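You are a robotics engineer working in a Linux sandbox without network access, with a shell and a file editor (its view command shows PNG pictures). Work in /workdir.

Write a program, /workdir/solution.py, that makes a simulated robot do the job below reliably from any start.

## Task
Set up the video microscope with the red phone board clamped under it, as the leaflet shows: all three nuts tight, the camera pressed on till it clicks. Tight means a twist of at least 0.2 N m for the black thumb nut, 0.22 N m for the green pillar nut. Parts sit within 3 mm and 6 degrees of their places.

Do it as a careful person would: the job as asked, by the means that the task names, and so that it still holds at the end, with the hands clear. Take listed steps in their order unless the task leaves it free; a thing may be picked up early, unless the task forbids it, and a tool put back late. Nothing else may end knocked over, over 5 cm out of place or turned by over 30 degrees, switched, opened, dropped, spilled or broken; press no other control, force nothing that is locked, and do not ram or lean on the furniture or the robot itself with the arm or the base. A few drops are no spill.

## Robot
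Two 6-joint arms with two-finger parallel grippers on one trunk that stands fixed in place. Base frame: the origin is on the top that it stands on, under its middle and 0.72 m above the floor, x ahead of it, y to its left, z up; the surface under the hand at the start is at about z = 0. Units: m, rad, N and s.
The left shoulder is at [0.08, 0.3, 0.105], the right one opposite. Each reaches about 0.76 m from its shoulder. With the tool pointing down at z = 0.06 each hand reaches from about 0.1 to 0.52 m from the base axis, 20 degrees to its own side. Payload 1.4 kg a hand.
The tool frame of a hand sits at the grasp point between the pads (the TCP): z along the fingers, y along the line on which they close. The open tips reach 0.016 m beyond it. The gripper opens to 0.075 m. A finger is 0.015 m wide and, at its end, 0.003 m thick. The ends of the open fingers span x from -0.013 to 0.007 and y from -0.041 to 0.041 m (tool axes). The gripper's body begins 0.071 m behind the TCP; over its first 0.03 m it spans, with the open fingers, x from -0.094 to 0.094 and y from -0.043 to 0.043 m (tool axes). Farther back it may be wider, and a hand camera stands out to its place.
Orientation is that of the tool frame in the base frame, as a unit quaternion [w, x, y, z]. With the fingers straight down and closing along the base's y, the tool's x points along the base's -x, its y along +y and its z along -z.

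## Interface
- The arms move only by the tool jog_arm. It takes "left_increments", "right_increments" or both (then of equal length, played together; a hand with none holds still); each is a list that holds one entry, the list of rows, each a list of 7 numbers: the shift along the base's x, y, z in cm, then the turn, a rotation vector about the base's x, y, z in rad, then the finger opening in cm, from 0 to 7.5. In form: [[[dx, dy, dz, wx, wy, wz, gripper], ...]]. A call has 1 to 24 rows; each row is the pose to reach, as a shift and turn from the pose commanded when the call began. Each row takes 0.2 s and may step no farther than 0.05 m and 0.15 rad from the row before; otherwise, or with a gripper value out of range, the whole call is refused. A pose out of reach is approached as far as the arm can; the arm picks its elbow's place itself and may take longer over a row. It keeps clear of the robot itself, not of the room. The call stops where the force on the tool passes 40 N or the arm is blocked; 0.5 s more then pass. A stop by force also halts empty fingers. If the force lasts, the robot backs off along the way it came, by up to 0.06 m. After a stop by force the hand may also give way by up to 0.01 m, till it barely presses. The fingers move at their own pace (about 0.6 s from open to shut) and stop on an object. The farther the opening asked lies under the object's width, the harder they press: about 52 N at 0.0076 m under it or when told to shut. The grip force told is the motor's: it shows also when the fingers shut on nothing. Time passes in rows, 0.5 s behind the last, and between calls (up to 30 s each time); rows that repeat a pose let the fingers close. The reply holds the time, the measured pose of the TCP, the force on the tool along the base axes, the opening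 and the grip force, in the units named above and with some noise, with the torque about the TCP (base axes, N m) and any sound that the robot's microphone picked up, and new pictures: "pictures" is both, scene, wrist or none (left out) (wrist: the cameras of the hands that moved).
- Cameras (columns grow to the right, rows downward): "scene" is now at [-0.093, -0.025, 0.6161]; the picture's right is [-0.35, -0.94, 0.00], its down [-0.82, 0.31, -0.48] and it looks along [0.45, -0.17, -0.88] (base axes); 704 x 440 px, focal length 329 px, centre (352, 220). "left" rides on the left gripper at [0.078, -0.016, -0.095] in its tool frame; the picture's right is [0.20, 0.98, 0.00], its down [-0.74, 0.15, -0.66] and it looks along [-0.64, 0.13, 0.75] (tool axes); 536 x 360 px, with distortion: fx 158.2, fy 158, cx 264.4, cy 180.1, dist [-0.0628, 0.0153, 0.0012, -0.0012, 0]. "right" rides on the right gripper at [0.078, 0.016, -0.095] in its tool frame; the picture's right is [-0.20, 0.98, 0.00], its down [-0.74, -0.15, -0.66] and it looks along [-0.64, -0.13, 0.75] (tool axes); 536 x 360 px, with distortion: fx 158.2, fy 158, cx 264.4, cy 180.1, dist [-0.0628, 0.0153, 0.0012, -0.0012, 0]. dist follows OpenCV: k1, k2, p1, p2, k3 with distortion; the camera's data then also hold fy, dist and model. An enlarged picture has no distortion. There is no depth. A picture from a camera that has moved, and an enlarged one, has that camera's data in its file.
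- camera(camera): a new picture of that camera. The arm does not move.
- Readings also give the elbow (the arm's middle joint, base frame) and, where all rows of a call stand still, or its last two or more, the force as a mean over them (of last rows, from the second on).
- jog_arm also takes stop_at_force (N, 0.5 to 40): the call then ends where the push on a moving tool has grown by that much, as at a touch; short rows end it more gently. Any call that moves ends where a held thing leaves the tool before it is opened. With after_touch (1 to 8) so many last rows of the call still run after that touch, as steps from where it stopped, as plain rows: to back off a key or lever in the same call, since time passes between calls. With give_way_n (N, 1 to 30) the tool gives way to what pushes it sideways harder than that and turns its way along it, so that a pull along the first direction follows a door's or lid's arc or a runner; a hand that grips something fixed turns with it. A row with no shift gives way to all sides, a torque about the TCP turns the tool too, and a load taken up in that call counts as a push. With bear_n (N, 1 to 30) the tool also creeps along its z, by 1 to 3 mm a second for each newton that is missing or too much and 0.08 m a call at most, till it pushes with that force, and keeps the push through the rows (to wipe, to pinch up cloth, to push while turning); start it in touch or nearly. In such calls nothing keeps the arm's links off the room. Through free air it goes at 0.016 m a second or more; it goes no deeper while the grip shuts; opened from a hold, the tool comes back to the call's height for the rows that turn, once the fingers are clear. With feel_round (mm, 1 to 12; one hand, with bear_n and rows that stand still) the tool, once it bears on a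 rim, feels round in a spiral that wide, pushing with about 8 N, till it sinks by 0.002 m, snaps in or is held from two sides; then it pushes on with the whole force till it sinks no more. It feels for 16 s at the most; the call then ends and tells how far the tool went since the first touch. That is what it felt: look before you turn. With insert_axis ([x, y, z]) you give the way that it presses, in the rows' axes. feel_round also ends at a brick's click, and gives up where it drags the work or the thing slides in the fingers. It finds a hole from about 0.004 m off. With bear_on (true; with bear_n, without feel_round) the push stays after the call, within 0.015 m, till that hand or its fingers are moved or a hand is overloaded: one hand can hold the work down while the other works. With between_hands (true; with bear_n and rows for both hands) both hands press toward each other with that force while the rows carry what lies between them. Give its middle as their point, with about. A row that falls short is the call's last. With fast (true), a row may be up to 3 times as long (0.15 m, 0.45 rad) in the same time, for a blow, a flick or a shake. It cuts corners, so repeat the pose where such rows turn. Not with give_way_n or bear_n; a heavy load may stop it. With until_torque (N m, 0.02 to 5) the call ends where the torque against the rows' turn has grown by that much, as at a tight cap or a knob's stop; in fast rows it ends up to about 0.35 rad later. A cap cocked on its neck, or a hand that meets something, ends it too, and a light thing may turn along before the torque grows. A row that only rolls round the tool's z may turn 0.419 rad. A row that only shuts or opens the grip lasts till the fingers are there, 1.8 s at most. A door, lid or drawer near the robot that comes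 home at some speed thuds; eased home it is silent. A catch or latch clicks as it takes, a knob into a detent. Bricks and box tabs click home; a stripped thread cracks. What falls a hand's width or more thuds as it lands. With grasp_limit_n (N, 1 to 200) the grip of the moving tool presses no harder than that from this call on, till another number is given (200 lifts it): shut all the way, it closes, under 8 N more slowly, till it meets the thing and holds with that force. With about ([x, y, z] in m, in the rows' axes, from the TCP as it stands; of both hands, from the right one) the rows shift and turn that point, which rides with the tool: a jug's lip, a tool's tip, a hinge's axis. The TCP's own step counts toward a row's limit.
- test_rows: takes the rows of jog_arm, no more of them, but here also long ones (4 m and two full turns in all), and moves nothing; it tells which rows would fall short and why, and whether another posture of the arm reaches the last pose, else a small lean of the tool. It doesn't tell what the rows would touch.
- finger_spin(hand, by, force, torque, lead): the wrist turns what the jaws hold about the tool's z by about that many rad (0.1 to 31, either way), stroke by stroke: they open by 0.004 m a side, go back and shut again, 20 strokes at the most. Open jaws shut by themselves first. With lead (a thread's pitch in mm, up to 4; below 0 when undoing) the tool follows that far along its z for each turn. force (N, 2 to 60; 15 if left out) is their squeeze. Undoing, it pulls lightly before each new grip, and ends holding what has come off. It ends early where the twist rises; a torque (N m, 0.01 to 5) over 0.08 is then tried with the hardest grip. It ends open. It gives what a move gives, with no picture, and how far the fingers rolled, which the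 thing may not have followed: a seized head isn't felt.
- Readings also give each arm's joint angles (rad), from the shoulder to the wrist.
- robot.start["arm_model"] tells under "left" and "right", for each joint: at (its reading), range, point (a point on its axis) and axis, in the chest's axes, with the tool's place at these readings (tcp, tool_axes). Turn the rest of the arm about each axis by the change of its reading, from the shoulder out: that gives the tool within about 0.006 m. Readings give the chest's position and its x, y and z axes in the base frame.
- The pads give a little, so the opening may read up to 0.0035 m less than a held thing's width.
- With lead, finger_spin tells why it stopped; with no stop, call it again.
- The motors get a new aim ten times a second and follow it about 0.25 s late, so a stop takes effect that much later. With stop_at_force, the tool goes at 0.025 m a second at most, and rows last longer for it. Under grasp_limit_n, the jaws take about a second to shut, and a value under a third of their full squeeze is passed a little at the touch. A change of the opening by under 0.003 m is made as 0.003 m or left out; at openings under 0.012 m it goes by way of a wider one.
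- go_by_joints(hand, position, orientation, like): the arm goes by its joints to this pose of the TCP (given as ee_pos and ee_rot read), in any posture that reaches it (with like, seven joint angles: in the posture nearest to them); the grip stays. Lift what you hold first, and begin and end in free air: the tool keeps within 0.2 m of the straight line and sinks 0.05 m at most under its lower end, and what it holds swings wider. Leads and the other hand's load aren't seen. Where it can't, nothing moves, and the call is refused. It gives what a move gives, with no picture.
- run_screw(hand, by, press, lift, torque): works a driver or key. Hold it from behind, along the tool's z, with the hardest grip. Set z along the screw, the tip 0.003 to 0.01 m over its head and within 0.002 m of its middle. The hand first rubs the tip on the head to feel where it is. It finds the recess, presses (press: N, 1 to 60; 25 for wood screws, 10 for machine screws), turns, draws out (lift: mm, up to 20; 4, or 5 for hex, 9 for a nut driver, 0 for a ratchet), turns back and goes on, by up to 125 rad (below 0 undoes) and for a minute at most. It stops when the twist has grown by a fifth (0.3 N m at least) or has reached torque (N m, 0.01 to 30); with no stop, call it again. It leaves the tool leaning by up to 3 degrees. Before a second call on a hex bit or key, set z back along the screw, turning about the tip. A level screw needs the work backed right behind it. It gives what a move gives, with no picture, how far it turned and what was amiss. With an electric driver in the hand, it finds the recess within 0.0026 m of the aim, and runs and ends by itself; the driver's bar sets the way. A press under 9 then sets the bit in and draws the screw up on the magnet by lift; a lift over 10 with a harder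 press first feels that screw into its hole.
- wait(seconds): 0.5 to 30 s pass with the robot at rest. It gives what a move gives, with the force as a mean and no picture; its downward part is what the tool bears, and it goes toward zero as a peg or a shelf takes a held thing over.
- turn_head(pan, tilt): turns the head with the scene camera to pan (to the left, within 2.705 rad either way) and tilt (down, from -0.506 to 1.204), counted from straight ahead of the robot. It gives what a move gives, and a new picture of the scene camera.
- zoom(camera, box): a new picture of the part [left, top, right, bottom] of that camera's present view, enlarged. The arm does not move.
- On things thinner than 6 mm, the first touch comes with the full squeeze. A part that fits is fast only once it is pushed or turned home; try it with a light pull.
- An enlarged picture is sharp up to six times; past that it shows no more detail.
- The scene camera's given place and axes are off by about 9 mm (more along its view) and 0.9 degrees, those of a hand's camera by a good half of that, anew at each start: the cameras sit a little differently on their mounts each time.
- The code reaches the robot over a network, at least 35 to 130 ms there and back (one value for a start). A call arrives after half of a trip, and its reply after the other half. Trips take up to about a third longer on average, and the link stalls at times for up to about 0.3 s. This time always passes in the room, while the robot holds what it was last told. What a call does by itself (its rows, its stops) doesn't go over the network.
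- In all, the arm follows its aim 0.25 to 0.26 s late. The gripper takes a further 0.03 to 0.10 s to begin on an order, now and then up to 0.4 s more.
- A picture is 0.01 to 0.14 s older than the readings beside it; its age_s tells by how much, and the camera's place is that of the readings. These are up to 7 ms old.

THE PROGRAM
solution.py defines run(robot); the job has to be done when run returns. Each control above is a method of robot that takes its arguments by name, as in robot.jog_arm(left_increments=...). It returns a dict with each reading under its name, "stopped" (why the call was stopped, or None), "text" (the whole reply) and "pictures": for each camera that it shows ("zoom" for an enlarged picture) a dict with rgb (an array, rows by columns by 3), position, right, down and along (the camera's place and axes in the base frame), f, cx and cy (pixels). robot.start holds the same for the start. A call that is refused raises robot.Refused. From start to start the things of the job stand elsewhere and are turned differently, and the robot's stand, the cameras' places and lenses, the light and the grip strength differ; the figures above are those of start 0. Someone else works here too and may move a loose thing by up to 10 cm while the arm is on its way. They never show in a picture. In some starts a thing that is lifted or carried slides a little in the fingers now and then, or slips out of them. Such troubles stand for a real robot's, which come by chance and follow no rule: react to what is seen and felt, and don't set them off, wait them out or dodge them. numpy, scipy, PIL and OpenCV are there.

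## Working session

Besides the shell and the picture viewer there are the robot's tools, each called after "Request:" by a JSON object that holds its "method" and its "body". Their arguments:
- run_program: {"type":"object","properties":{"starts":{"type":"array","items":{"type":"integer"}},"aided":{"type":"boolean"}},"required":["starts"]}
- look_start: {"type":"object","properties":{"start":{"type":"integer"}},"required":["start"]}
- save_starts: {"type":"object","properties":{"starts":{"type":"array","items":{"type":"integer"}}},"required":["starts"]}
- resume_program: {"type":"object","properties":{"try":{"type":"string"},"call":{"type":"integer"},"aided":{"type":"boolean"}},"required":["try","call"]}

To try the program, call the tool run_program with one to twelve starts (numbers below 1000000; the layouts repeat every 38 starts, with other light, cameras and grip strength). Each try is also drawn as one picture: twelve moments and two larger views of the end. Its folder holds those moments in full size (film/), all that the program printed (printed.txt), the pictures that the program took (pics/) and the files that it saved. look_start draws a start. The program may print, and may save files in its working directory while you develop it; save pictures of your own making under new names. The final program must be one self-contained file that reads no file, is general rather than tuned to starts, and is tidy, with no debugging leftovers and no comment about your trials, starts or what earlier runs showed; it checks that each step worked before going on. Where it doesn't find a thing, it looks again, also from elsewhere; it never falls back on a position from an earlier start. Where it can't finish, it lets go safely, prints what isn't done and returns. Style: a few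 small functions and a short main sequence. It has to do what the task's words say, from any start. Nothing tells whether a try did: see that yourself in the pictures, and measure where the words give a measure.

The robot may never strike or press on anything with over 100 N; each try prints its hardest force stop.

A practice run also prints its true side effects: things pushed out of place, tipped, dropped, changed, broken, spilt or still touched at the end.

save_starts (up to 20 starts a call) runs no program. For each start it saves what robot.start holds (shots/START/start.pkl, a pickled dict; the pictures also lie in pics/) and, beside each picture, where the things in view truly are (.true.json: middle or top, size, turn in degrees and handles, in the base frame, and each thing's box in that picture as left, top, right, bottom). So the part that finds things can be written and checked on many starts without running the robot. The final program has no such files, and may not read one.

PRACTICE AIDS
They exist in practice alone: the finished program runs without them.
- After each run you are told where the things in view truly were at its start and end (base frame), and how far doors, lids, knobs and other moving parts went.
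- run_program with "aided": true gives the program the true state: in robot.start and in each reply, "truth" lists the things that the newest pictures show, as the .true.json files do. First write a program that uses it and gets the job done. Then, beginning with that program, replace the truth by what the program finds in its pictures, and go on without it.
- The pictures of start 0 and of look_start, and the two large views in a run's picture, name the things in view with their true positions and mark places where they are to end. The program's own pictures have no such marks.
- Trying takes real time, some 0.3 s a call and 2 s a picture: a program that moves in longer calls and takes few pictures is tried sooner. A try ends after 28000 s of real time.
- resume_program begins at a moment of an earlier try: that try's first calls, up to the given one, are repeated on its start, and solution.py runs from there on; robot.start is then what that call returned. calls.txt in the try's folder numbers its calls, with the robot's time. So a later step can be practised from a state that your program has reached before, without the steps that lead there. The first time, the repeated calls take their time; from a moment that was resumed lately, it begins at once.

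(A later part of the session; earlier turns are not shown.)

View /workdir/m.png

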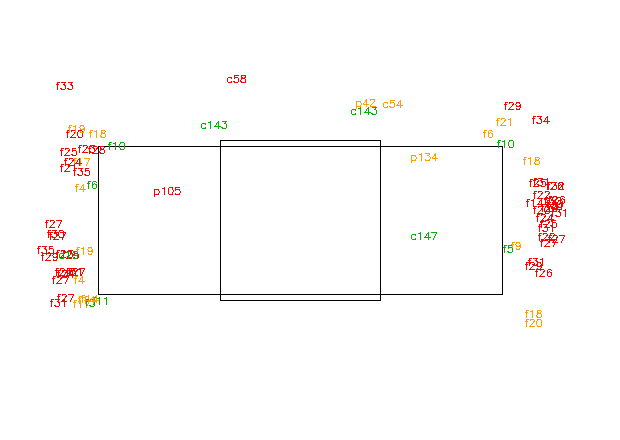

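```bash
cd /workdir; wc -l dev/src/*; cat dev/src/00_base.py dev/src/10_solid.py dev/src/15_models.py
```

```text
   96 dev/src/00_base.py
  116 dev/src/10_solid.py
  113 dev/src/15_models.py
  165 dev/src/20_vision.py
  130 dev/src/25_search.py
   49 dev/src/30_kin.py
   87 dev/src/40_belief.py
  246 dev/src/50_arm.py
  215 dev/src/60_bench.py
  229 dev/src/70_plan.py
  153 dev/src/80_survey.py
  221 dev/src/85_skills.py
  105 dev/src/90_main.py
 1925 total
"""Sets up the video microscope as its leaflet shows.

Every part has a small solid model. Its place is found by fitting that model's edges to enlarged pictures, both
where it lies and in the fingers, and it is then steered onto its seat relative to the stand seen in the same view.
Lengths are in mm, angles in rad; poses are 4 x 4 matrices in the base frame.
"""
import math
from dataclasses import dataclass, replace
from functools import lru_cache
from itertools import product

import cv2
import numpy as np
from scipy import ndimage
from scipy.sparse.csgraph import dijkstra
from scipy.spatial.transform import Rotation

PI = math.pi
UP = np.array([0.0, 0.0, 1.0])


class Trouble(Exception):
    """A step did not work out."""


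# ---------------------------------------------------------------- poses

def rx(a):
    c, s = math.cos(a), math.sin(a)
    return np.array([[1, 0, 0], [0, c, -s], [0, s, c]])


def ry(a):
    c, s = math.cos(a), math.sin(a)
    return np.array([[c, 0, s], [0, 1, 0], [-s, 0, c]])


def rz(a):
    c, s = math.cos(a), math.sin(a)
    return np.array([[c, -s, 0], [s, c, 0], [0, 0, 1]])


def rot(vector):
    return cv2.Rodrigues(np.array(vector, float))[0]


def rotvec(R):
    return Rotation.from_matrix(R).as_rotvec()


def pose(p=(0, 0, 0), R=None):
    T = np.eye(4)
    T[:3, 3] = p
    if R is not None:
        T[:3, :3] = R
    return T


def inv(T):
    return pose(-T[:3, :3].T @ T[:3, 3], T[:3, :3].T)


def apply(T, points):
    return np.asarray(points) @ T[:3, :3].T + T[:3, 3]


def moved(T, d):
    """T shifted by d[:3] and turned about its own origin by d[3:], both in the axes that T is given in."""
    return pose(T[:3, 3] + d[:3], rot(d[3:]) @ T[:3, :3])


def gap(A, B):
    """The move that takes A to B."""
    return np.r_[B[:3, 3] - A[:3, 3], rotvec(B[:3, :3] @ A[:3, :3].T)]


def lifted(T, height):
    return pose(T[:3, 3] + UP * height, T[:3, :3])


def yaw_of(T):
    return math.atan2(T[1, 0] - T[0, 1], T[0, 0] + T[1, 1])


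def norm(v):
    return float(np.linalg.norm(v))


def unit(v):
    return v / np.maximum(np.linalg.norm(v, axis=-1, keepdims=True), 1e-9)


def dots(a, b):
    return np.einsum('...i,...i->...', a, b)


# ---------------------------------------------------------------- solids

def rect(x0, x1, y0, y1, radius=0.0):
    """A rectangle's outline, anticlockwise, with corners of that radius."""
    x0, x1 = sorted((x0, x1))
    y0, y1 = sorted((y0, y1))
    arc = np.linspace(0, PI / 2, 5 if radius > 3 else 4 if radius else 1)
    corners = (x1 - radius, y1 - radius), (x0 + radius, y1 - radius), (x0 + radius, y0 + radius), (x1 - radius, y0 + radius)
    return np.array([(x + radius * math.cos(a + k * PI / 2), y + radius * math.sin(a + k * PI / 2))
                     for k, (x, y) in enumerate(corners) for a in arc])


def square(side, radius=0.0, x=0.0):
    return rect(x - side / 2, x + side / 2, -side / 2, side / 2, radius)


def disc(radius, x=0.0, y=0.0):
    count = 16 if radius < 6 else 32
    a = np.arange(count) * 2 * PI / count
    return np.c_[np.cos(a), np.sin(a)] * radius * (1 + (PI / count) ** 2 / 3) + (x, y)


class Solid:
    """A convex block between two heights, with holes (outline, floor height) going down from its top."""

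    def __init__(self, outline, z0, z1, colour, top=None, holes=(), fillet=0.0, at=None, edges=True, metal=False):
        self.at = np.eye(4) if at is None else at
        self.colour, self.fillet, self.metal, self.rims = np.array(colour, float), fillet, metal, []
        self.corners, self.planes = self.block(outline, outline if top is None else top, z0, z1, 1)
        self.holes = [self.block(hole, hole, floor, z1, -1, floor <= z0)[1] for hole, floor in holes]
        self.middle = (self.corners.max(0) + self.corners.min(0)) / 2
        self.radius = np.linalg.norm(self.corners - self.middle, axis=1).max()
        if not edges:
            self.rims = []

    def block(self, lower, upper, z0, z1, sign, through=True):
        """Corners and planes of the block (sign 1) or of a hole (-1); its edges are added to self.rims."""
        lo, hi = (apply(self.at, np.c_[outline, np.full(len(outline), z)]) for outline, z in ((lower, z0), (upper, z1)))
        lo_next, hi_next = np.roll(lo, -1, 0), np.roll(hi, -1, 0)
        sides = unit(np.cross(hi_next - lo, hi - lo_next))
        up = np.tile(self.at[:3, 2], (len(lo), 1))
        self.rims.append((hi, hi_next, up, sign * sides))
        if through:
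            self.rims.append((lo, lo_next, -up, sign * sides))
        if sign > 0:
            self.rims.append((lo, hi, sides, np.roll(sides, 1, 0)))
        normals = np.r_[sides, up[:1], -up[:1]]
        extra = 0.01 * (sign < 0)
        return np.r_[lo, hi], (normals, np.r_[dots(sides, lo + hi_next) / 2, up[0] @ hi[0] + extra, extra - up[0] @ lo[0]])

    def hit(self, origin, rays):
        """Depth, surface normal and whether that is inside a hole, for rays from one origin."""
        def span(planes):
            normals, offsets = planes
            slope = rays @ normals.T
            t = (offsets - normals @ origin) / np.where(np.abs(slope) < 1e-9, 1e-9, slope)
            enter, leave = np.where(slope < 0, t, -np.inf), np.where(slope >= 0, t, np.inf)
            return enter.max(1), leave.min(1), normals[enter.argmax(1)], normals[leave.argmin(1)]

        near, far, normal, _ = span(self.planes)
        inner = np.zeros(len(rays), bool)
        for hole in self.holes:
            enter, leave, _, wall = span(hole)
            inside = (enter <= near) & (near < leave)
            near, normal, inner = np.where(inside, leave, near), np.where(inside[:, None], -wall, normal), inner | inside
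        return np.where((near < far) & (near > 0), near, np.inf), normal, inner


class Shape:
    """A thing made of solids, with points spread along all their edges."""

    def __init__(self, solids, spacing=1.2):
        self.solids = solids
        self.corners = np.concatenate([s.corners for s in solids])
        self.lo, self.hi = self.corners.min(0), self.corners.max(0)
        self.middle, self.radius = (self.lo + self.hi) / 2, norm(self.hi - self.lo) / 2
        self.centres, self.radii = np.array([s.middle for s in solids]), np.array([s.radius for s in solids])
        self.normals, self.offsets = (np.concatenate(column) for column in zip(*[s.planes for s in solids]))
        self.starts = np.cumsum([0] + [len(s.planes[1]) for s in solids[:-1]])
        rims = [(*rim, np.full(len(rim[0]), s.fillet), np.full(len(rim[0]), s.metal)) for s in solids for rim in s.rims]
        if rims:
            a, b, n1, n2, fillet, metal = (np.concatenate(column) for column in zip(*rims))
            length = np.linalg.norm(b - a, axis=1)
            count = np.clip(length / spacing + 0.637, 1, 48).astype(int)
            edge = np.repeat(np.arange(len(a)), count)
            share = (np.arange(len(edge)) - np.repeat(np.cumsum(count) - count, count) + 0.5) / count[edge]
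            self.points = a[edge] + (b - a)[edge] * share[:, None]
            self.along, self.n1, self.n2 = unit(b - a)[edge], n1[edge], n2[edge]
            self.fillet, self.metal, self.length = fillet[edge], metal[edge], (length / count)[edge]

    def distance(self, points):
        """How far the points are from it at least; its holes count as filled."""
        return np.maximum.reduceat(points @ self.normals.T - self.offsets, self.starts, axis=1).min(1)


TABLE_COLOUR = np.array([134.0, 158.0, 149.0])


def cast(scene, origin, rays):
    """Depth, rough colour and index in the scene (a list of (shape, pose); -1 is the table) that the rays meet."""
    depth, colour = np.full(len(rays), np.inf), np.tile(TABLE_COLOUR, (len(rays), 1))
    owner = np.full(len(rays), -1)
    for index, (shape, T) in enumerate(scene):
        o, d = (origin - T[:3, 3]) @ T[:3, :3], rays @ T[:3, :3]
        toward = shape.centres - o
        near = (d @ toward.T) ** 2 > dots(toward, toward) - shape.radii ** 2
        for k in np.flatnonzero(near.any(0)):
            rows = np.flatnonzero(near[:, k])
            t, normal, inner = shape.solids[k].hit(o, d[rows])
            first = t < depth[rows]
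            shade = (0.58 + 0.42 * (normal[first] @ T[2, :3])) * np.where(inner[first], 0.6, 1)
            rows = rows[first]
            depth[rows], colour[rows], owner[rows] = t[first], shape.solids[k].colour * shade[:, None], index
    return depth, colour, owner


# ---------------------------------------------------------------- the kit

WHITE, BLACK, STEEL, GREY = (228, 230, 230), (62, 62, 68), (185, 188, 194), (118, 125, 145)
TEAL, RED, GOLD, ORANGE = (60, 160, 175), (160, 65, 65), (215, 185, 90), (210, 110, 55)
GREEN, BLUE, YELLOW, BRIGHT = (40, 140, 72), (30, 72, 158), (235, 215, 95), (250, 255, 255)
PILLAR_X, PILLAR_TOP, STUD_Y, STUD_TOP = 83.0, 199.0, 66.0, 46.5


def corner_guides(inner, outer, start, z0, z1, colour):
    """The four L-shaped guides round a seat."""
    legs = (inner[0], outer[0], start[1], outer[1]), (start[0], outer[0], inner[1], outer[1])
    return [Solid(rect(sx * x0, sx * x1, sy * y0, sy * y1), z0, z1, colour, fillet=0.3)
            for sx in (1, -1) for sy in (1, -1) for x0, x1, y0, y1 in legs]


def pin(radius, x, y, z0, z1):
    return Solid(disc(radius, x, y), z0, z1, STEEL, edges=False)


def sleeve(height, colour):
    return Solid(square(30, 2), 0, height, colour, holes=[(square(20.5), 0)], fillet=0.1)


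def nut(radius, hub, bore, colour):
    return Shape([Solid(disc(radius), 5, 15, colour, holes=[(disc(bore), 0)], fillet=0.3), Solid(disc(hub), 0, 5, colour)])


def stand_shape():
    """Its origin is on the table under the middle of the board's seat, and x points at the pillar."""
    solids = [Solid(rect(-55, 105, -100, 100, 10), 0, 16, WHITE, fillet=1.5),
              *corner_guides((29.2, 52.7), (31.5, 55.5), (16.5, 40.5), 16, 20.6, BLACK),
              Solid(square(20, 0, PILLAR_X), 16, 172, (235, 238, 242), metal=True),
              Solid(square(20, 0, PILLAR_X), 172, 177, (200, 203, 210), top=square(14, 0, PILLAR_X), edges=False),
              pin(4, PILLAR_X, 0, 177, PILLAR_TOP)]
    for side in (1, -1):
        solids += [Solid(rect(-10, 10, 57.1 * side, 90 * side), 16, 22.6, BLACK, fillet=0.3),
                   pin(3, 0, STUD_Y * side, 22.6, STUD_TOP), pin(2.5, 0, 83 * side, 22.6, 30)]
    return Shape(solids)


STAND = stand_shape()
CRADLE = Shape([Solid(rect(-28, 28, -52, 52, 3), 0, 5, TEAL, fillet=0.3),
                *corner_guides((20.25, 46.2), (23.4, 49.4), (13.3, 39.2), 5, 7, TEAL)])
BOARD = Shape([Solid(rect(-19.9, 19.9, -46, 46, 1.5), 0, 1.7, RED, fillet=0.2), Solid(rect(-14.3, 15.1, 11.7, 35.5), 1.7, 2.6, STEEL),
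               Solid(rect(2.5, 15.2, -12.3, 6.6), 1.7, 2.6, STEEL), Solid(rect(-12.8, 1.4, -30.4, -15.9), 1.7, 2.2, BLACK)])
CLAMP = Shape([Solid(rect(-10, 10, -25, 24), 0, 8, GOLD, holes=[(disc(3.6), 0), (disc(3, 0, 17), 0)], fillet=0.3)])
THUMB_NUT, PILLAR_NUT = nut(13.1, 8, 3.3, BLACK), nut(17.1, 11, 4.3, GREEN)
LONG_SPACER, SHORT_SPACER = Shape([sleeve(55, BLACK)]), Shape([sleeve(20, ORANGE)])
WASHER = Shape([Solid(disc(16), 0, 5, (195, 198, 208), holes=[(disc(4.6), 0)], fillet=0.3)])
LAMP = Shape([sleeve(22, WHITE), Solid(rect(-56, -15, -8, 8), 0, 12, WHITE, fillet=0.8),
              Solid(disc(29, -PILLAR_X), 0, 16, WHITE, holes=[(disc(18.9, -PILLAR_X), 0)], fillet=0.5),
              Solid(disc(26.9, -PILLAR_X), 16, 16.2, YELLOW, holes=[(disc(20.9, -PILLAR_X), 16)])])
FOCUS_ARM = Shape([sleeve(40, GREY), Solid(rect(-42, -15, -13, 13), 0, 40, GREY, fillet=1.5),
                   Solid(rect(-60, -42, -9, 9), 0, 18, GREY, fillet=0.5),
                   Solid(disc(26, -PILLAR_X), 0, 18, GREY, holes=[(disc(18.4, -PILLAR_X), 0)], fillet=0.1),
                   Solid(disc(12), -25, 25, BLACK, at=pose((-29, 0, 22), rx(PI / 2)))])
BRACKET = Shape([sleeve(24, BLACK), Solid(rect(-8, 8, -26, -15), 0, 24, BLACK, fillet=0.5),
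                 Solid(rect(-10.4, 10.4, -143, -26), 0, 24, BLACK, holes=[(rect(-7.6, 7.6, -140, -28.6), 5)], fillet=0.3)])
LENS = Shape([Solid(disc(18), 0, 35, BLACK), Solid(disc(22), 35, 66.8, BLACK), Solid(disc(22), 66.8, 69.4, BRIGHT),
              Solid(disc(22), 69.4, 75.5, BLACK, fillet=0.3), Solid(disc(12.4), 75.5, 84, BLACK),
              Solid(disc(12.4), 84, 86, STEEL, top=disc(9.7)), Solid(disc(9), 86, 86.1, (45, 55, 125))])
CAMERA = Shape([Solid(disc(22), 0, 26.1, BLUE), Solid(disc(22), 26.1, 27.6, BRIGHT), Solid(disc(22), 27.6, 36, BLUE),
                Solid(disc(22), 36, 40, BLUE, top=disc(19)), Solid(disc(12), 40, 40.1, (80, 80, 88))])
MONITOR = Shape([Solid(rect(-7, 7, -55, 55), 0, 78, WHITE, fillet=2), Solid(rect(-7.2, -7, -48.8, 48.8), 23.9, 73.7, (55, 65, 62))])
BLOCK = Shape([Solid(rect(-13, 13, -42, 42, 3), 0, 8, BLACK, fillet=0.5)])
HOLDER = Shape([Solid(rect(-18, 18, -40, 40, 2), 0, 4, BLACK, fillet=0.4),
                *[Solid(rect(7.7 * side, 11 * side, -35, 35), 4, 17, BLACK, fillet=0.4) for side in (1, -1)]])


# ---------------------------------------------------------------- the robot's own shape

FINGER = np.array([[-62, -95, 3.5, 30], [-45, -59.5, 3, 21.9], [-10.9, -27.8, 0.4, 7.8], [16, -5.3, 0, 3.2]])
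FINGER_EDGE, TIP = 7.0, 16.0        # FINGER's rows: z, least x, inner and outer face; its other edge is straight


@lru_cache(maxsize=64)
def fingers(opening, grown=0.0):
    """The two fingers in the tool frame."""
    solids = []
    for side in (1, -1):
        levels = [rect(x - grown, FINGER_EDGE + grown, side * (opening / 2 + inner), side * (opening / 2 + outer + grown))
                  for _, x, inner, outer in FINGER]
        solids += [Solid(levels[k], FINGER[k, 0], FINGER[k + 1, 0] + grown * (k == 2), (50, 50, 54), top=levels[k + 1],
                         fillet=0.8, edges=k > 0 and not grown) for k in range(3)]
    return Shape(solids)


def bar(radius, z0, z1, x=0.0, y=0.0, at=None):
    return Solid(square(2 * radius, radius / 2) + (x, y), z0, z1, BLACK, at=at, edges=False)


PALM = Shape([Solid(rect(-99, 9, -48, 48), -112, -60, BLACK, edges=False), bar(33, -170, -112, -44), bar(44, -255, -165, -44),
              Solid(rect(9, 100, -28, 28), -122, -97, BLACK, edges=False)])
UPPER_LINK, FORE_LINK = Shape([bar(36, -32, 190), bar(50, 190, 305)]), Shape([bar(36, -25, 285, -55)])
FOOT = Shape([bar(40, 0, 135), Solid(rect(-37, 37, -101, 101), 0, 8, BLACK, edges=False)])
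MAST = Shape([bar(54, 0, 15), bar(38, 15, 70), bar(24, 50, 560, at=pose(R=ry(-0.31)))]), pose((14, 0, 0))


@lru_cache(maxsize=64)
def hand_balls(opening):
    """Balls (x, y, z, radius) that fill the gripper and its camera, in the tool frame."""
    balls = []
    for z in (14.4, 9, 2, -6, -15, -25, -37, -50):
        x, inner, outer = (np.interp(z, FINGER[:, 0], FINGER[:, k]) for k in (1, 2, 3))
        r = (outer - inner) / 2
        balls += [(u, side * (opening / 2 + inner + r), z, r) for side in (1, -1)
                  for u in np.linspace(x + r, FINGER_EDGE - r, 3 if z > 0 else 5)]
    balls += [(x, y, -77, 15) for x in np.linspace(-82, -8, 5) for y in (-30, -10, 10, 30)]
    balls += [(x, side * (opening / 2 + 16), -64, 12) for x in (-83, -44, -5) for side in (1, -1)]
    balls += [(-44, 0, -112, 32), (-44, 0, -145, 32), (-82, 0, -102, 14), (-44, 0, -180, 44)]
    return np.array(balls + [(85, 16, -104, 19), (85, -16, -104, 19), (58, 0, -110, 17), (26, 0, -110, 14)])
```

```bash
cd /workdir; cat dev/src/30_kin.py dev/src/40_belief.py dev/src/50_arm.py
```

```text
# ---------------------------------------------------------------- kinematics

SIDE = {'left': 1, 'right': -1}
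UPPER_ARM, FOREARM, FOREARM_BEND, WRIST, HAND = 264.0, 252.2, 0.2405, 74.0, np.array([44.0, 0.0, 166.3])
Q_LOW = np.array([-2.58, -1.535, 0.035, -1.535, -1.535, -2.059])
Q_HIGH = np.array([2.58, 2.059, 3.054, 1.535, 1.535, 2.059])


def links(hand, q):
    """The shoulder, elbow, wrist and hand points, and the tool's pose, at these joint angles."""
    R = rz(q[0])
    shoulder = np.array([60, 300 * SIDE[hand], 105]) + 20 * R[:, 0]
    elbow = shoulder + UPPER_ARM * (R @ ry(q[1])[:, 2])
    wrist = elbow + FOREARM * (R @ ry(q[1] + q[2] - FOREARM_BEND)[:, 2])
    R = R @ ry(q[1] + q[2] + q[3])
    root = wrist + WRIST * R[:, 2]
    R = R @ rx(q[4]) @ rz(q[5])
    return shoulder, elbow, wrist, root, pose(root + R @ HAND, R)


def fk(hand, q):
    return links(hand, q)[4]


def ik(hand, T):
    """Joint angles for that tool pose (limits are not checked), or None out of reach."""
    w = T[:3, 3] - T[:3, :3] @ HAND - (60, 300 * SIDE[hand], 105)
    turn = math.atan2(w[1], w[0])
    M = rz(-turn) @ T[:3, :3]
    pitch = math.atan2(M[0, 2], M[2, 2]) % (2 * PI)
    out, up = math.hypot(w[0], w[1]) - 20 - WRIST * math.sin(pitch), w[2] - WRIST * math.cos(pitch)
    c = (out * out + up * up - UPPER_ARM ** 2 - FOREARM ** 2) / (2 * UPPER_ARM * FOREARM)
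    if abs(c) > 1:
        return None
    bend = math.acos(c)
    lean = math.atan2(out, up) - math.atan2(FOREARM * math.sin(bend), UPPER_ARM + FOREARM * c)
    bend += FOREARM_BEND
    return np.array([turn, lean, bend, pitch - lean - bend, -math.asin(np.clip(M[1, 2], -1, 1)), math.atan2(M[1, 0], M[1, 1])])


def jacobian(hand, q):
    """The tool's move (shift, turn) for each joint's turn."""
    shoulder, elbow, wrist, root, T = links(hand, q)
    R = rz(q[0])
    axes = np.array([UP, R[:, 1], R[:, 1], R[:, 1], R @ ry(q[1] + q[2] + q[3])[:, 0], T[:3, 2]])
    points = np.array([shoulder - 20 * R[:, 0], shoulder, elbow, wrist, root, root])
    return np.c_[np.cross(axes, T[:3, 3] - points), axes].T


# ---------------------------------------------------------------- what is known, and how well

def lever(r):
    """Turns a rigid move about one point into the same move about a point r farther on."""
    return np.block([[np.eye(3), np.cross(r, np.eye(3))], [np.zeros((3, 3)), np.eye(3)]])


def both(R):
    return np.kron(np.eye(2), R)


def spread(shift, turn):
    """The covariance of a move with those errors, each one number or three."""
    return np.diag(np.r_[np.broadcast_to(shift, 3), np.broadcast_to(turn, 3)] ** 2)


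class Belief:
    """A Kalman filter over the errors of the joint readings, of the cameras' mounts and of all things' poses."""
    SIZE = 6 * 32

    def __init__(self):
        self.P, self.owners, self.used = np.zeros((self.SIZE, self.SIZE)), [], 0

    def claim(self, owner, cov):
        slot = slice(self.used, self.used + len(cov))
        self.P[slot, slot], self.used = cov, slot.stop
        self.owners.append(owner)
        return slot

    def observe(self, H, info, pull):
        """Takes in a measurement of H x, given as its information and that times its deviation."""
        gain = self.P @ H.T @ np.linalg.inv(np.eye(len(H)) + info @ H @ self.P @ H.T)
        change = gain @ pull
        self.P = self.P - gain @ info @ H @ self.P
        self.P = (self.P + self.P.T) / 2
        for owner in self.owners:
            owner.nudge(change[owner.slot])

    def fade(self, slot, kept, cov):
        """Keeps only that share of what is known in the slot, and adds new doubt."""
        self.P[slot] *= np.reshape(kept, (-1, 1))
        self.P[:, slot] *= kept
        self.P[slot, slot] += cov


class Frame:
    """An uncertain pose that rides on a parent frame (None: the base)."""

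    def __init__(self, belief, parent, local, cov):
        self.belief, self.parent, self.local, self.slot = belief, parent, local, belief.claim(self, cov)

    @property
    def T(self):
        return self.local if self.parent is None else self.parent.T @ self.local

    def nudge(self, change):
        self.local = moved(self.local, change)

    def slope(self, other=None):
        """How its pose moves with each of the filter's unknowns, in the base frame or as seen from another."""
        H = np.zeros((6, Belief.SIZE))
        H[:, self.slot] = np.eye(6) if self.parent is None else both(self.parent.T[:3, :3])
        for frame, sign in ((self.parent, 1), (other, -1)):
            if frame is not None:
                H += sign * lever(self.T[:3, 3] - frame.T[:3, 3]) @ frame.slope()
        return H

    def doubt(self, other=None):
        H = self.slope(other)
        return H @ self.belief.P @ H.T

    def loosen(self, cov):
        self.belief.fade(self.slot, 1.0, cov)

    def put(self, parent, T, cov):
        """Forgets where it was."""
        self.parent, self.local = parent, T if parent is None else inv(parent.T) @ T
        self.belief.fade(self.slot, 0.0, cov)

    def attach(self, parent):
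        """From now on it rides on that frame."""
        back, A = np.eye(4) if parent is None else inv(parent.T), np.eye(Belief.SIZE)
        A[self.slot] = both(back[:3, :3]) @ self.slope(parent)
        self.belief.P = A @ self.belief.P @ A.T
        self.parent, self.local = parent, back @ self.T


# ---------------------------------------------------------------- arms and cameras

# How far the joints may be from their readings: for good, in one posture, and after one move.
JOINT_ERROR = np.array([[15, 15, 18, 35, 35, 50], [4, 4, 5, 6, 6, 6], [1.5, 0.6, 0.6, 1, 1.5, 2]]) / 1000
PARKED = np.array([0.0, -0.7, 1.55, 0.6, 0.0, 0.0])
STIFFNESS = np.array([80, 80, 80, 10, 10, 10]) * 1000.0                # of the joints, in N mm per rad
MOST_SAG = np.array([4, 25, 20, 60, 40, 30]) / 1000
SHAKE = 0.011, -0.009, 0.007, -0.005, 0.0035, -0.002, 0, 0
WIDE_OPEN, FULL_SQUEEZE = 75.0, 200


class Stopped(Trouble):
    """A move ended before its last row."""


class Arm:
    """One arm. Its poses and joint angles are true ones, as far as they are known, not those that it reads."""

    def __init__(self, robot, belief, hand):
        self.robot, self.belief, self.hand = robot, belief, hand
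        self.errors, self.slot = np.zeros(18), belief.claim(self, np.diag(JOINT_ERROR.ravel() ** 2))
        self.held, self.held_width, self.clicked = None, 0.0, False
        self.read(robot.start)
        self.aim, self.sag, self.opening = self.reading, np.zeros(6), WIDE_OPEN
        self.camera = Camera(robot, belief, hand, self, spread(4.5, 0.006))

    def read(self, reply):
        j, mirror = reply[self.hand + '_joint angles'], -SIDE[self.hand]
        q = np.array([mirror * j[0], j[1], j[3], j[4], mirror * (j[5] - PI / 2), mirror * j[6]])
        J, miss = jacobian(self.hand, q)[:3], 1000 * np.array(reply[self.hand + '_ee_pos']) - fk(self.hand, q)[:3, 3]
        self.reading = q + J.T @ np.linalg.solve(J @ J.T + np.eye(3) * 200 ** 2, miss)
        self.width = 1000 * reply[self.hand + '_width']
        self.clicked |= any(line.startswith('heard') and ('snap' in line or 'click' in line) for line in reply.get('text', '').split('\n'))

    @property
    def offset(self):
        return self.errors.reshape(3, 6).sum(0)

    @property
    def q(self):
        return self.reading + self.offset

    @property
    def T(self):
        return fk(self.hand, self.q)

    @property
    def target(self):
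        """Where the joints would come to rest if nothing held them back."""
        return self.aim + self.offset - self.sag

    @property
    def aimed(self):
        return fk(self.hand, self.target)

    def nudge(self, change):
        self.errors = self.errors + change

    def slope(self):
        H = np.zeros((6, Belief.SIZE))
        H[:, self.slot] = np.tile(jacobian(self.hand, self.q), 3)
        return H

    def leeway(self, q):
        """How far the joints are from their ends."""
        return min((q - self.offset - Q_LOW).min(), (Q_HIGH - q + self.offset).min())

    def nimble(self, q):
        """Whether the arm is well away from its ends, from full stretch, and from having its hand over its own foot."""
        return self.leeway(q) > 0.015 and q[2] > 0.44 and (links(self.hand, q)[3] - links(self.hand, q)[0]) @ rz(q[0])[:, 0] > 25

    def solve(self, T, margin=0.02):
        q = ik(self.hand, T)
        return q if q is not None and self.leeway(q) > margin and q[2] > 0.45 else None

    def take(self, reply):
        """Takes in the readings after a move."""
        before = self.reading
        self.read(reply)
        kept = np.repeat([1, math.exp(-(norm(self.reading - before) / 0.6) ** 2), 0], 6)
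        self.errors *= kept
        self.belief.fade(self.slot, kept, np.diag(JOINT_ERROR.ravel() ** 2 * (1 - kept ** 2)))

    def send(self, path, **options):
        """Runs through these joint angles, one row each."""
        for start in range(0, len(path), 24):
            aims, begin = [q - self.offset + self.sag for q in path[start:start + 24]], fk(self.hand, self.aim)
            rows = [[*map(float, gap(begin, fk(self.hand, q)) * (0.1, 0.1, 0.1, 1, 1, 1)), self.opening / 10] for q in aims]
            try:
                reply = self.robot.jog_arm(**{self.hand + '_increments': [rows]}, **options)
            except self.robot.Refused as refusal:
                raise Trouble(f'a move was refused: {refusal}') from refusal
            self.take(reply)
            self.aim = aims[-1]
            stop = reply['stopped'] or 'out of reach' in reply['text'] and 'a pose was out of reach'
            if stop:
                self.aim = self.reading
                self.take(self.robot.wait(seconds=1.0))
            if self.held and not self.opening and self.width < self.held_width - 5:
                lost, self.held = self.held, None
                lost.attach(None)
                lost.found = False
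                raise Trouble(f'the {lost.name} slipped out of the fingers')
            if stop:
                raise Stopped(stop)

    def along(self, T, step=25.0, turn=0.1, start=None):
        """Joint angles on the straight line to T."""
        start = self.aimed if start is None else start
        way = gap(start, T)
        count = int(max(norm(way[:3]) / step, norm(way[3:]) / turn)) + 1
        path = [self.solve(moved(start, way * (k + 1) / count), -0.01) for k in range(count)]
        if any(q is None for q in path):
            raise Trouble('a pose is out of reach')
        return path

    def line(self, T, step=25.0, **options):
        self.send(self.along(T, step), **options)

    def swing(self, *stops):
        """Goes straight in joint angles from each stop to the next, slowing down at each."""
        path = [self.target]
        for stop in stops:
            steps = joint_steps(self.hand, path[-1], stop, 32.0, 0.13)
            path += [(3 * steps[0] + steps[1]) / 4, *steps[1:-1], (steps[-2] + 3 * stop) / 4, stop]
        self.send(path[1:])

    def shake(self, q):
        """A dying shake about q, which keeps friction from leaving an error; it moves the tool as little as can be."""
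        J = jacobian(self.hand, q)[:3] * np.array([[1], [1], [2]])
        signs = min(product((1, -1), (1.3,), (1.3, -1.3), *[(1, -1)] * 3), key=lambda s: norm(J @ s))
        return [q + size * np.array(signs) for size in SHAKE]

    def settle(self, T, within):
        """Goes to T through free air, and allows from then on for the sag that shows there."""
        for _ in range(3):
            path = self.along(T, 12.0)
            self.send(path + self.shake(path[-1]))
            miss = gap(self.T, T)
            if max(norm(miss[:3] / within), norm(miss[3:]) / (0.01 * np.max(within))) < 1:
                break
            self.sag = np.clip(self.sag + 0.8 * (path[-1] - self.q), -MOST_SAG, MOST_SAG)

    def pushing(self, T, point, force):
        """The joint angles to aim at, for the tool to stand at T and push that point straight down with that force."""
        q = ik(self.hand, T)
        return q - force * (lever(point - T[:3, 3]) @ jacobian(self.hand, q))[2] / STIFFNESS

    def relax(self):
        """Stops pushing."""
        self.line(self.T, 6.0)

    def grip(self, opening, squeeze=FULL_SQUEEZE):
        self.opening, self.sag = opening, np.zeros(6)
        self.send([self.target] * (3 if squeeze == FULL_SQUEEZE else 8), grasp_limit_n=squeeze)

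    def bodies(self, q):
        """The arm at those joint angles, as shapes with their poses; the fingers come first, the foot last."""
        shoulder, elbow, _, _, T = links(self.hand, q)
        return [(fingers(round(self.width), 1.5), T), (PALM, T), (FORE_LINK, pose(elbow, rz(q[0]) @ ry(q[1] + q[2]))),
                (UPPER_LINK, pose(shoulder, rz(q[0]) @ ry(q[1]))), (FOOT, pose((60, 300 * SIDE[self.hand], 0)))]

    def balls(self, q, opening):
        """Balls that fill the arm at those joint angles, six for its links first."""
        _, elbow, wrist, _, T = links(self.hand, q)
        hand = hand_balls(round(opening))
        return np.r_[np.c_[np.linspace(elbow, wrist, 6), np.linspace(55, 42, 6)], np.c_[apply(T, hand[:, :3]), hand[:, 3]]]


def joint_steps(hand, a, b, step, turn):
    """Joint angles from a to b, close enough that the tool goes and turns no farther than that between two."""
    speeds = [jacobian(hand, a + (b - a) * share) @ (b - a) for share in (0, 0.25, 0.5, 0.75, 1)]
    count = max(max(norm(v[:3]) / step, norm(v[3:]) / turn, np.abs(b - a).max() / 0.2) for v in speeds)
    return list(np.linspace(a, b, int(count) + 2))


class Camera(Frame):
    def __init__(self, robot, belief, name, parent, cov):
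        self.robot, self.name, self.lens = robot, name, robot.start['pictures'][name]
        super().__init__(belief, parent, inv(parent.T) @ told_pose(self.lens), cov)
        self.size = np.array(self.lens['rgb'].shape[1::-1])

    def pixels(self, points):
        """Where the points lie in its whole picture."""
        v = apply(inv(self.T), points)
        v = np.clip(v[:, :2] / np.maximum(v[:, 2:], 1.0), -2, 2)
        k1, k2 = self.lens['dist'][:2] if 'dist' in self.lens else (0, 0)
        r2 = dots(v, v)[:, None]
        return v * (1 + k1 * r2 + k2 * r2 ** 2) * self.lens['f'] + (self.lens['cx'], self.lens['cy'])

    def recall(self, view):
        view.T = self.T

    def enlarge(self, corner, size):
        box = [int(round(v)) for v in (*corner, *(corner + size))]
        return self.robot.zoom(camera=self.name, box=box)['pictures']['zoom']

    def zoom(self, points, margin=8.0):
        """An enlarged picture of the points."""
        pixels = np.clip(self.pixels(points), 0, self.size)
        lo, hi = pixels.min(0), pixels.max(0)
        margin *= self.lens['f'] / norm(np.mean(points, 0) - self.T[:3, 3])
        size = self.size * np.clip(((hi - lo + 2 * margin) / self.size).max(), 1 / 6, 0.8)
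        return View(self.enlarge(np.clip((lo + hi - size) / 2, 0, self.size - size), size), self.T)


class Head(Camera):
    """The scene camera; it rides on the pose that the robot tells for it."""

    def __init__(self, robot, belief):
        self.told = told_pose(robot.start['pictures']['scene'])
        super().__init__(robot, belief, 'scene', Frame(belief, None, self.told, spread(0, 0)), spread(8.0, 0.012))

    def turn(self, pan, tilt=1.0):
        picture = self.robot.turn_head(pan=pan, tilt=tilt)['pictures']['scene']
        self.parent.local = self.told = told_pose(picture)
        self.loosen(spread(0.2, 0.0005))
        return picture

    def mosaic(self, pan, points, times=3):
        """The whole view at that pan, pieced together from enlarged pictures where the points lie."""
        whole = self.turn(pan)
        rgb = cv2.resize(np.ascontiguousarray(whole['rgb']), None, fx=times, fy=times)
        whole = dict(whole, rgb=rgb, **{key: whole[key] * times for key in ('f', 'cx', 'cy')})
        pixels, tile = self.pixels(points), self.size / times
        for cell in np.unique(pixels[((pixels > 0) & (pixels < self.size)).all(1)] // tile, axis=0):
            part = self.enlarge(np.clip(cell * tile - 2, 0, self.size - tile - 4), tile + 4)
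            k, (x, y), (width, height) = whole['f'] / part['f'], (cell * self.size).astype(int), self.size
            M = np.c_[np.eye(2) * k, [whole[c] - 0.5 - k * (part[c] - 0.5) - at for c, at in (('cx', x), ('cy', y))]]
            piece, plain = cv2.warpAffine(part['rgb'], M, (width, height), borderMode=cv2.BORDER_REPLICATE), rgb[y:y + height, x:x + width]
            plain[:] = np.minimum(piece * (plain.mean((0, 1)) / piece.mean((0, 1))), 255)
        return View(whole, self.T)

    def recall(self, view):
        """Takes the head to stand as it did for that view."""
        self.parent.local = view.told
        view.T = self.T

    def face(self, point):
        """Turns to the point, unless that is well in view."""
        self.parent.local = self.told
        if np.abs(self.pixels(point[None])[0] / self.size - 0.5).max() > 0.33:
            way = point - self.T[:3, 3]
            self.turn(math.atan2(way[1], way[0]), float(np.clip(math.atan2(-way[2], norm(way[:2])), 0.6, 1.15)))
```

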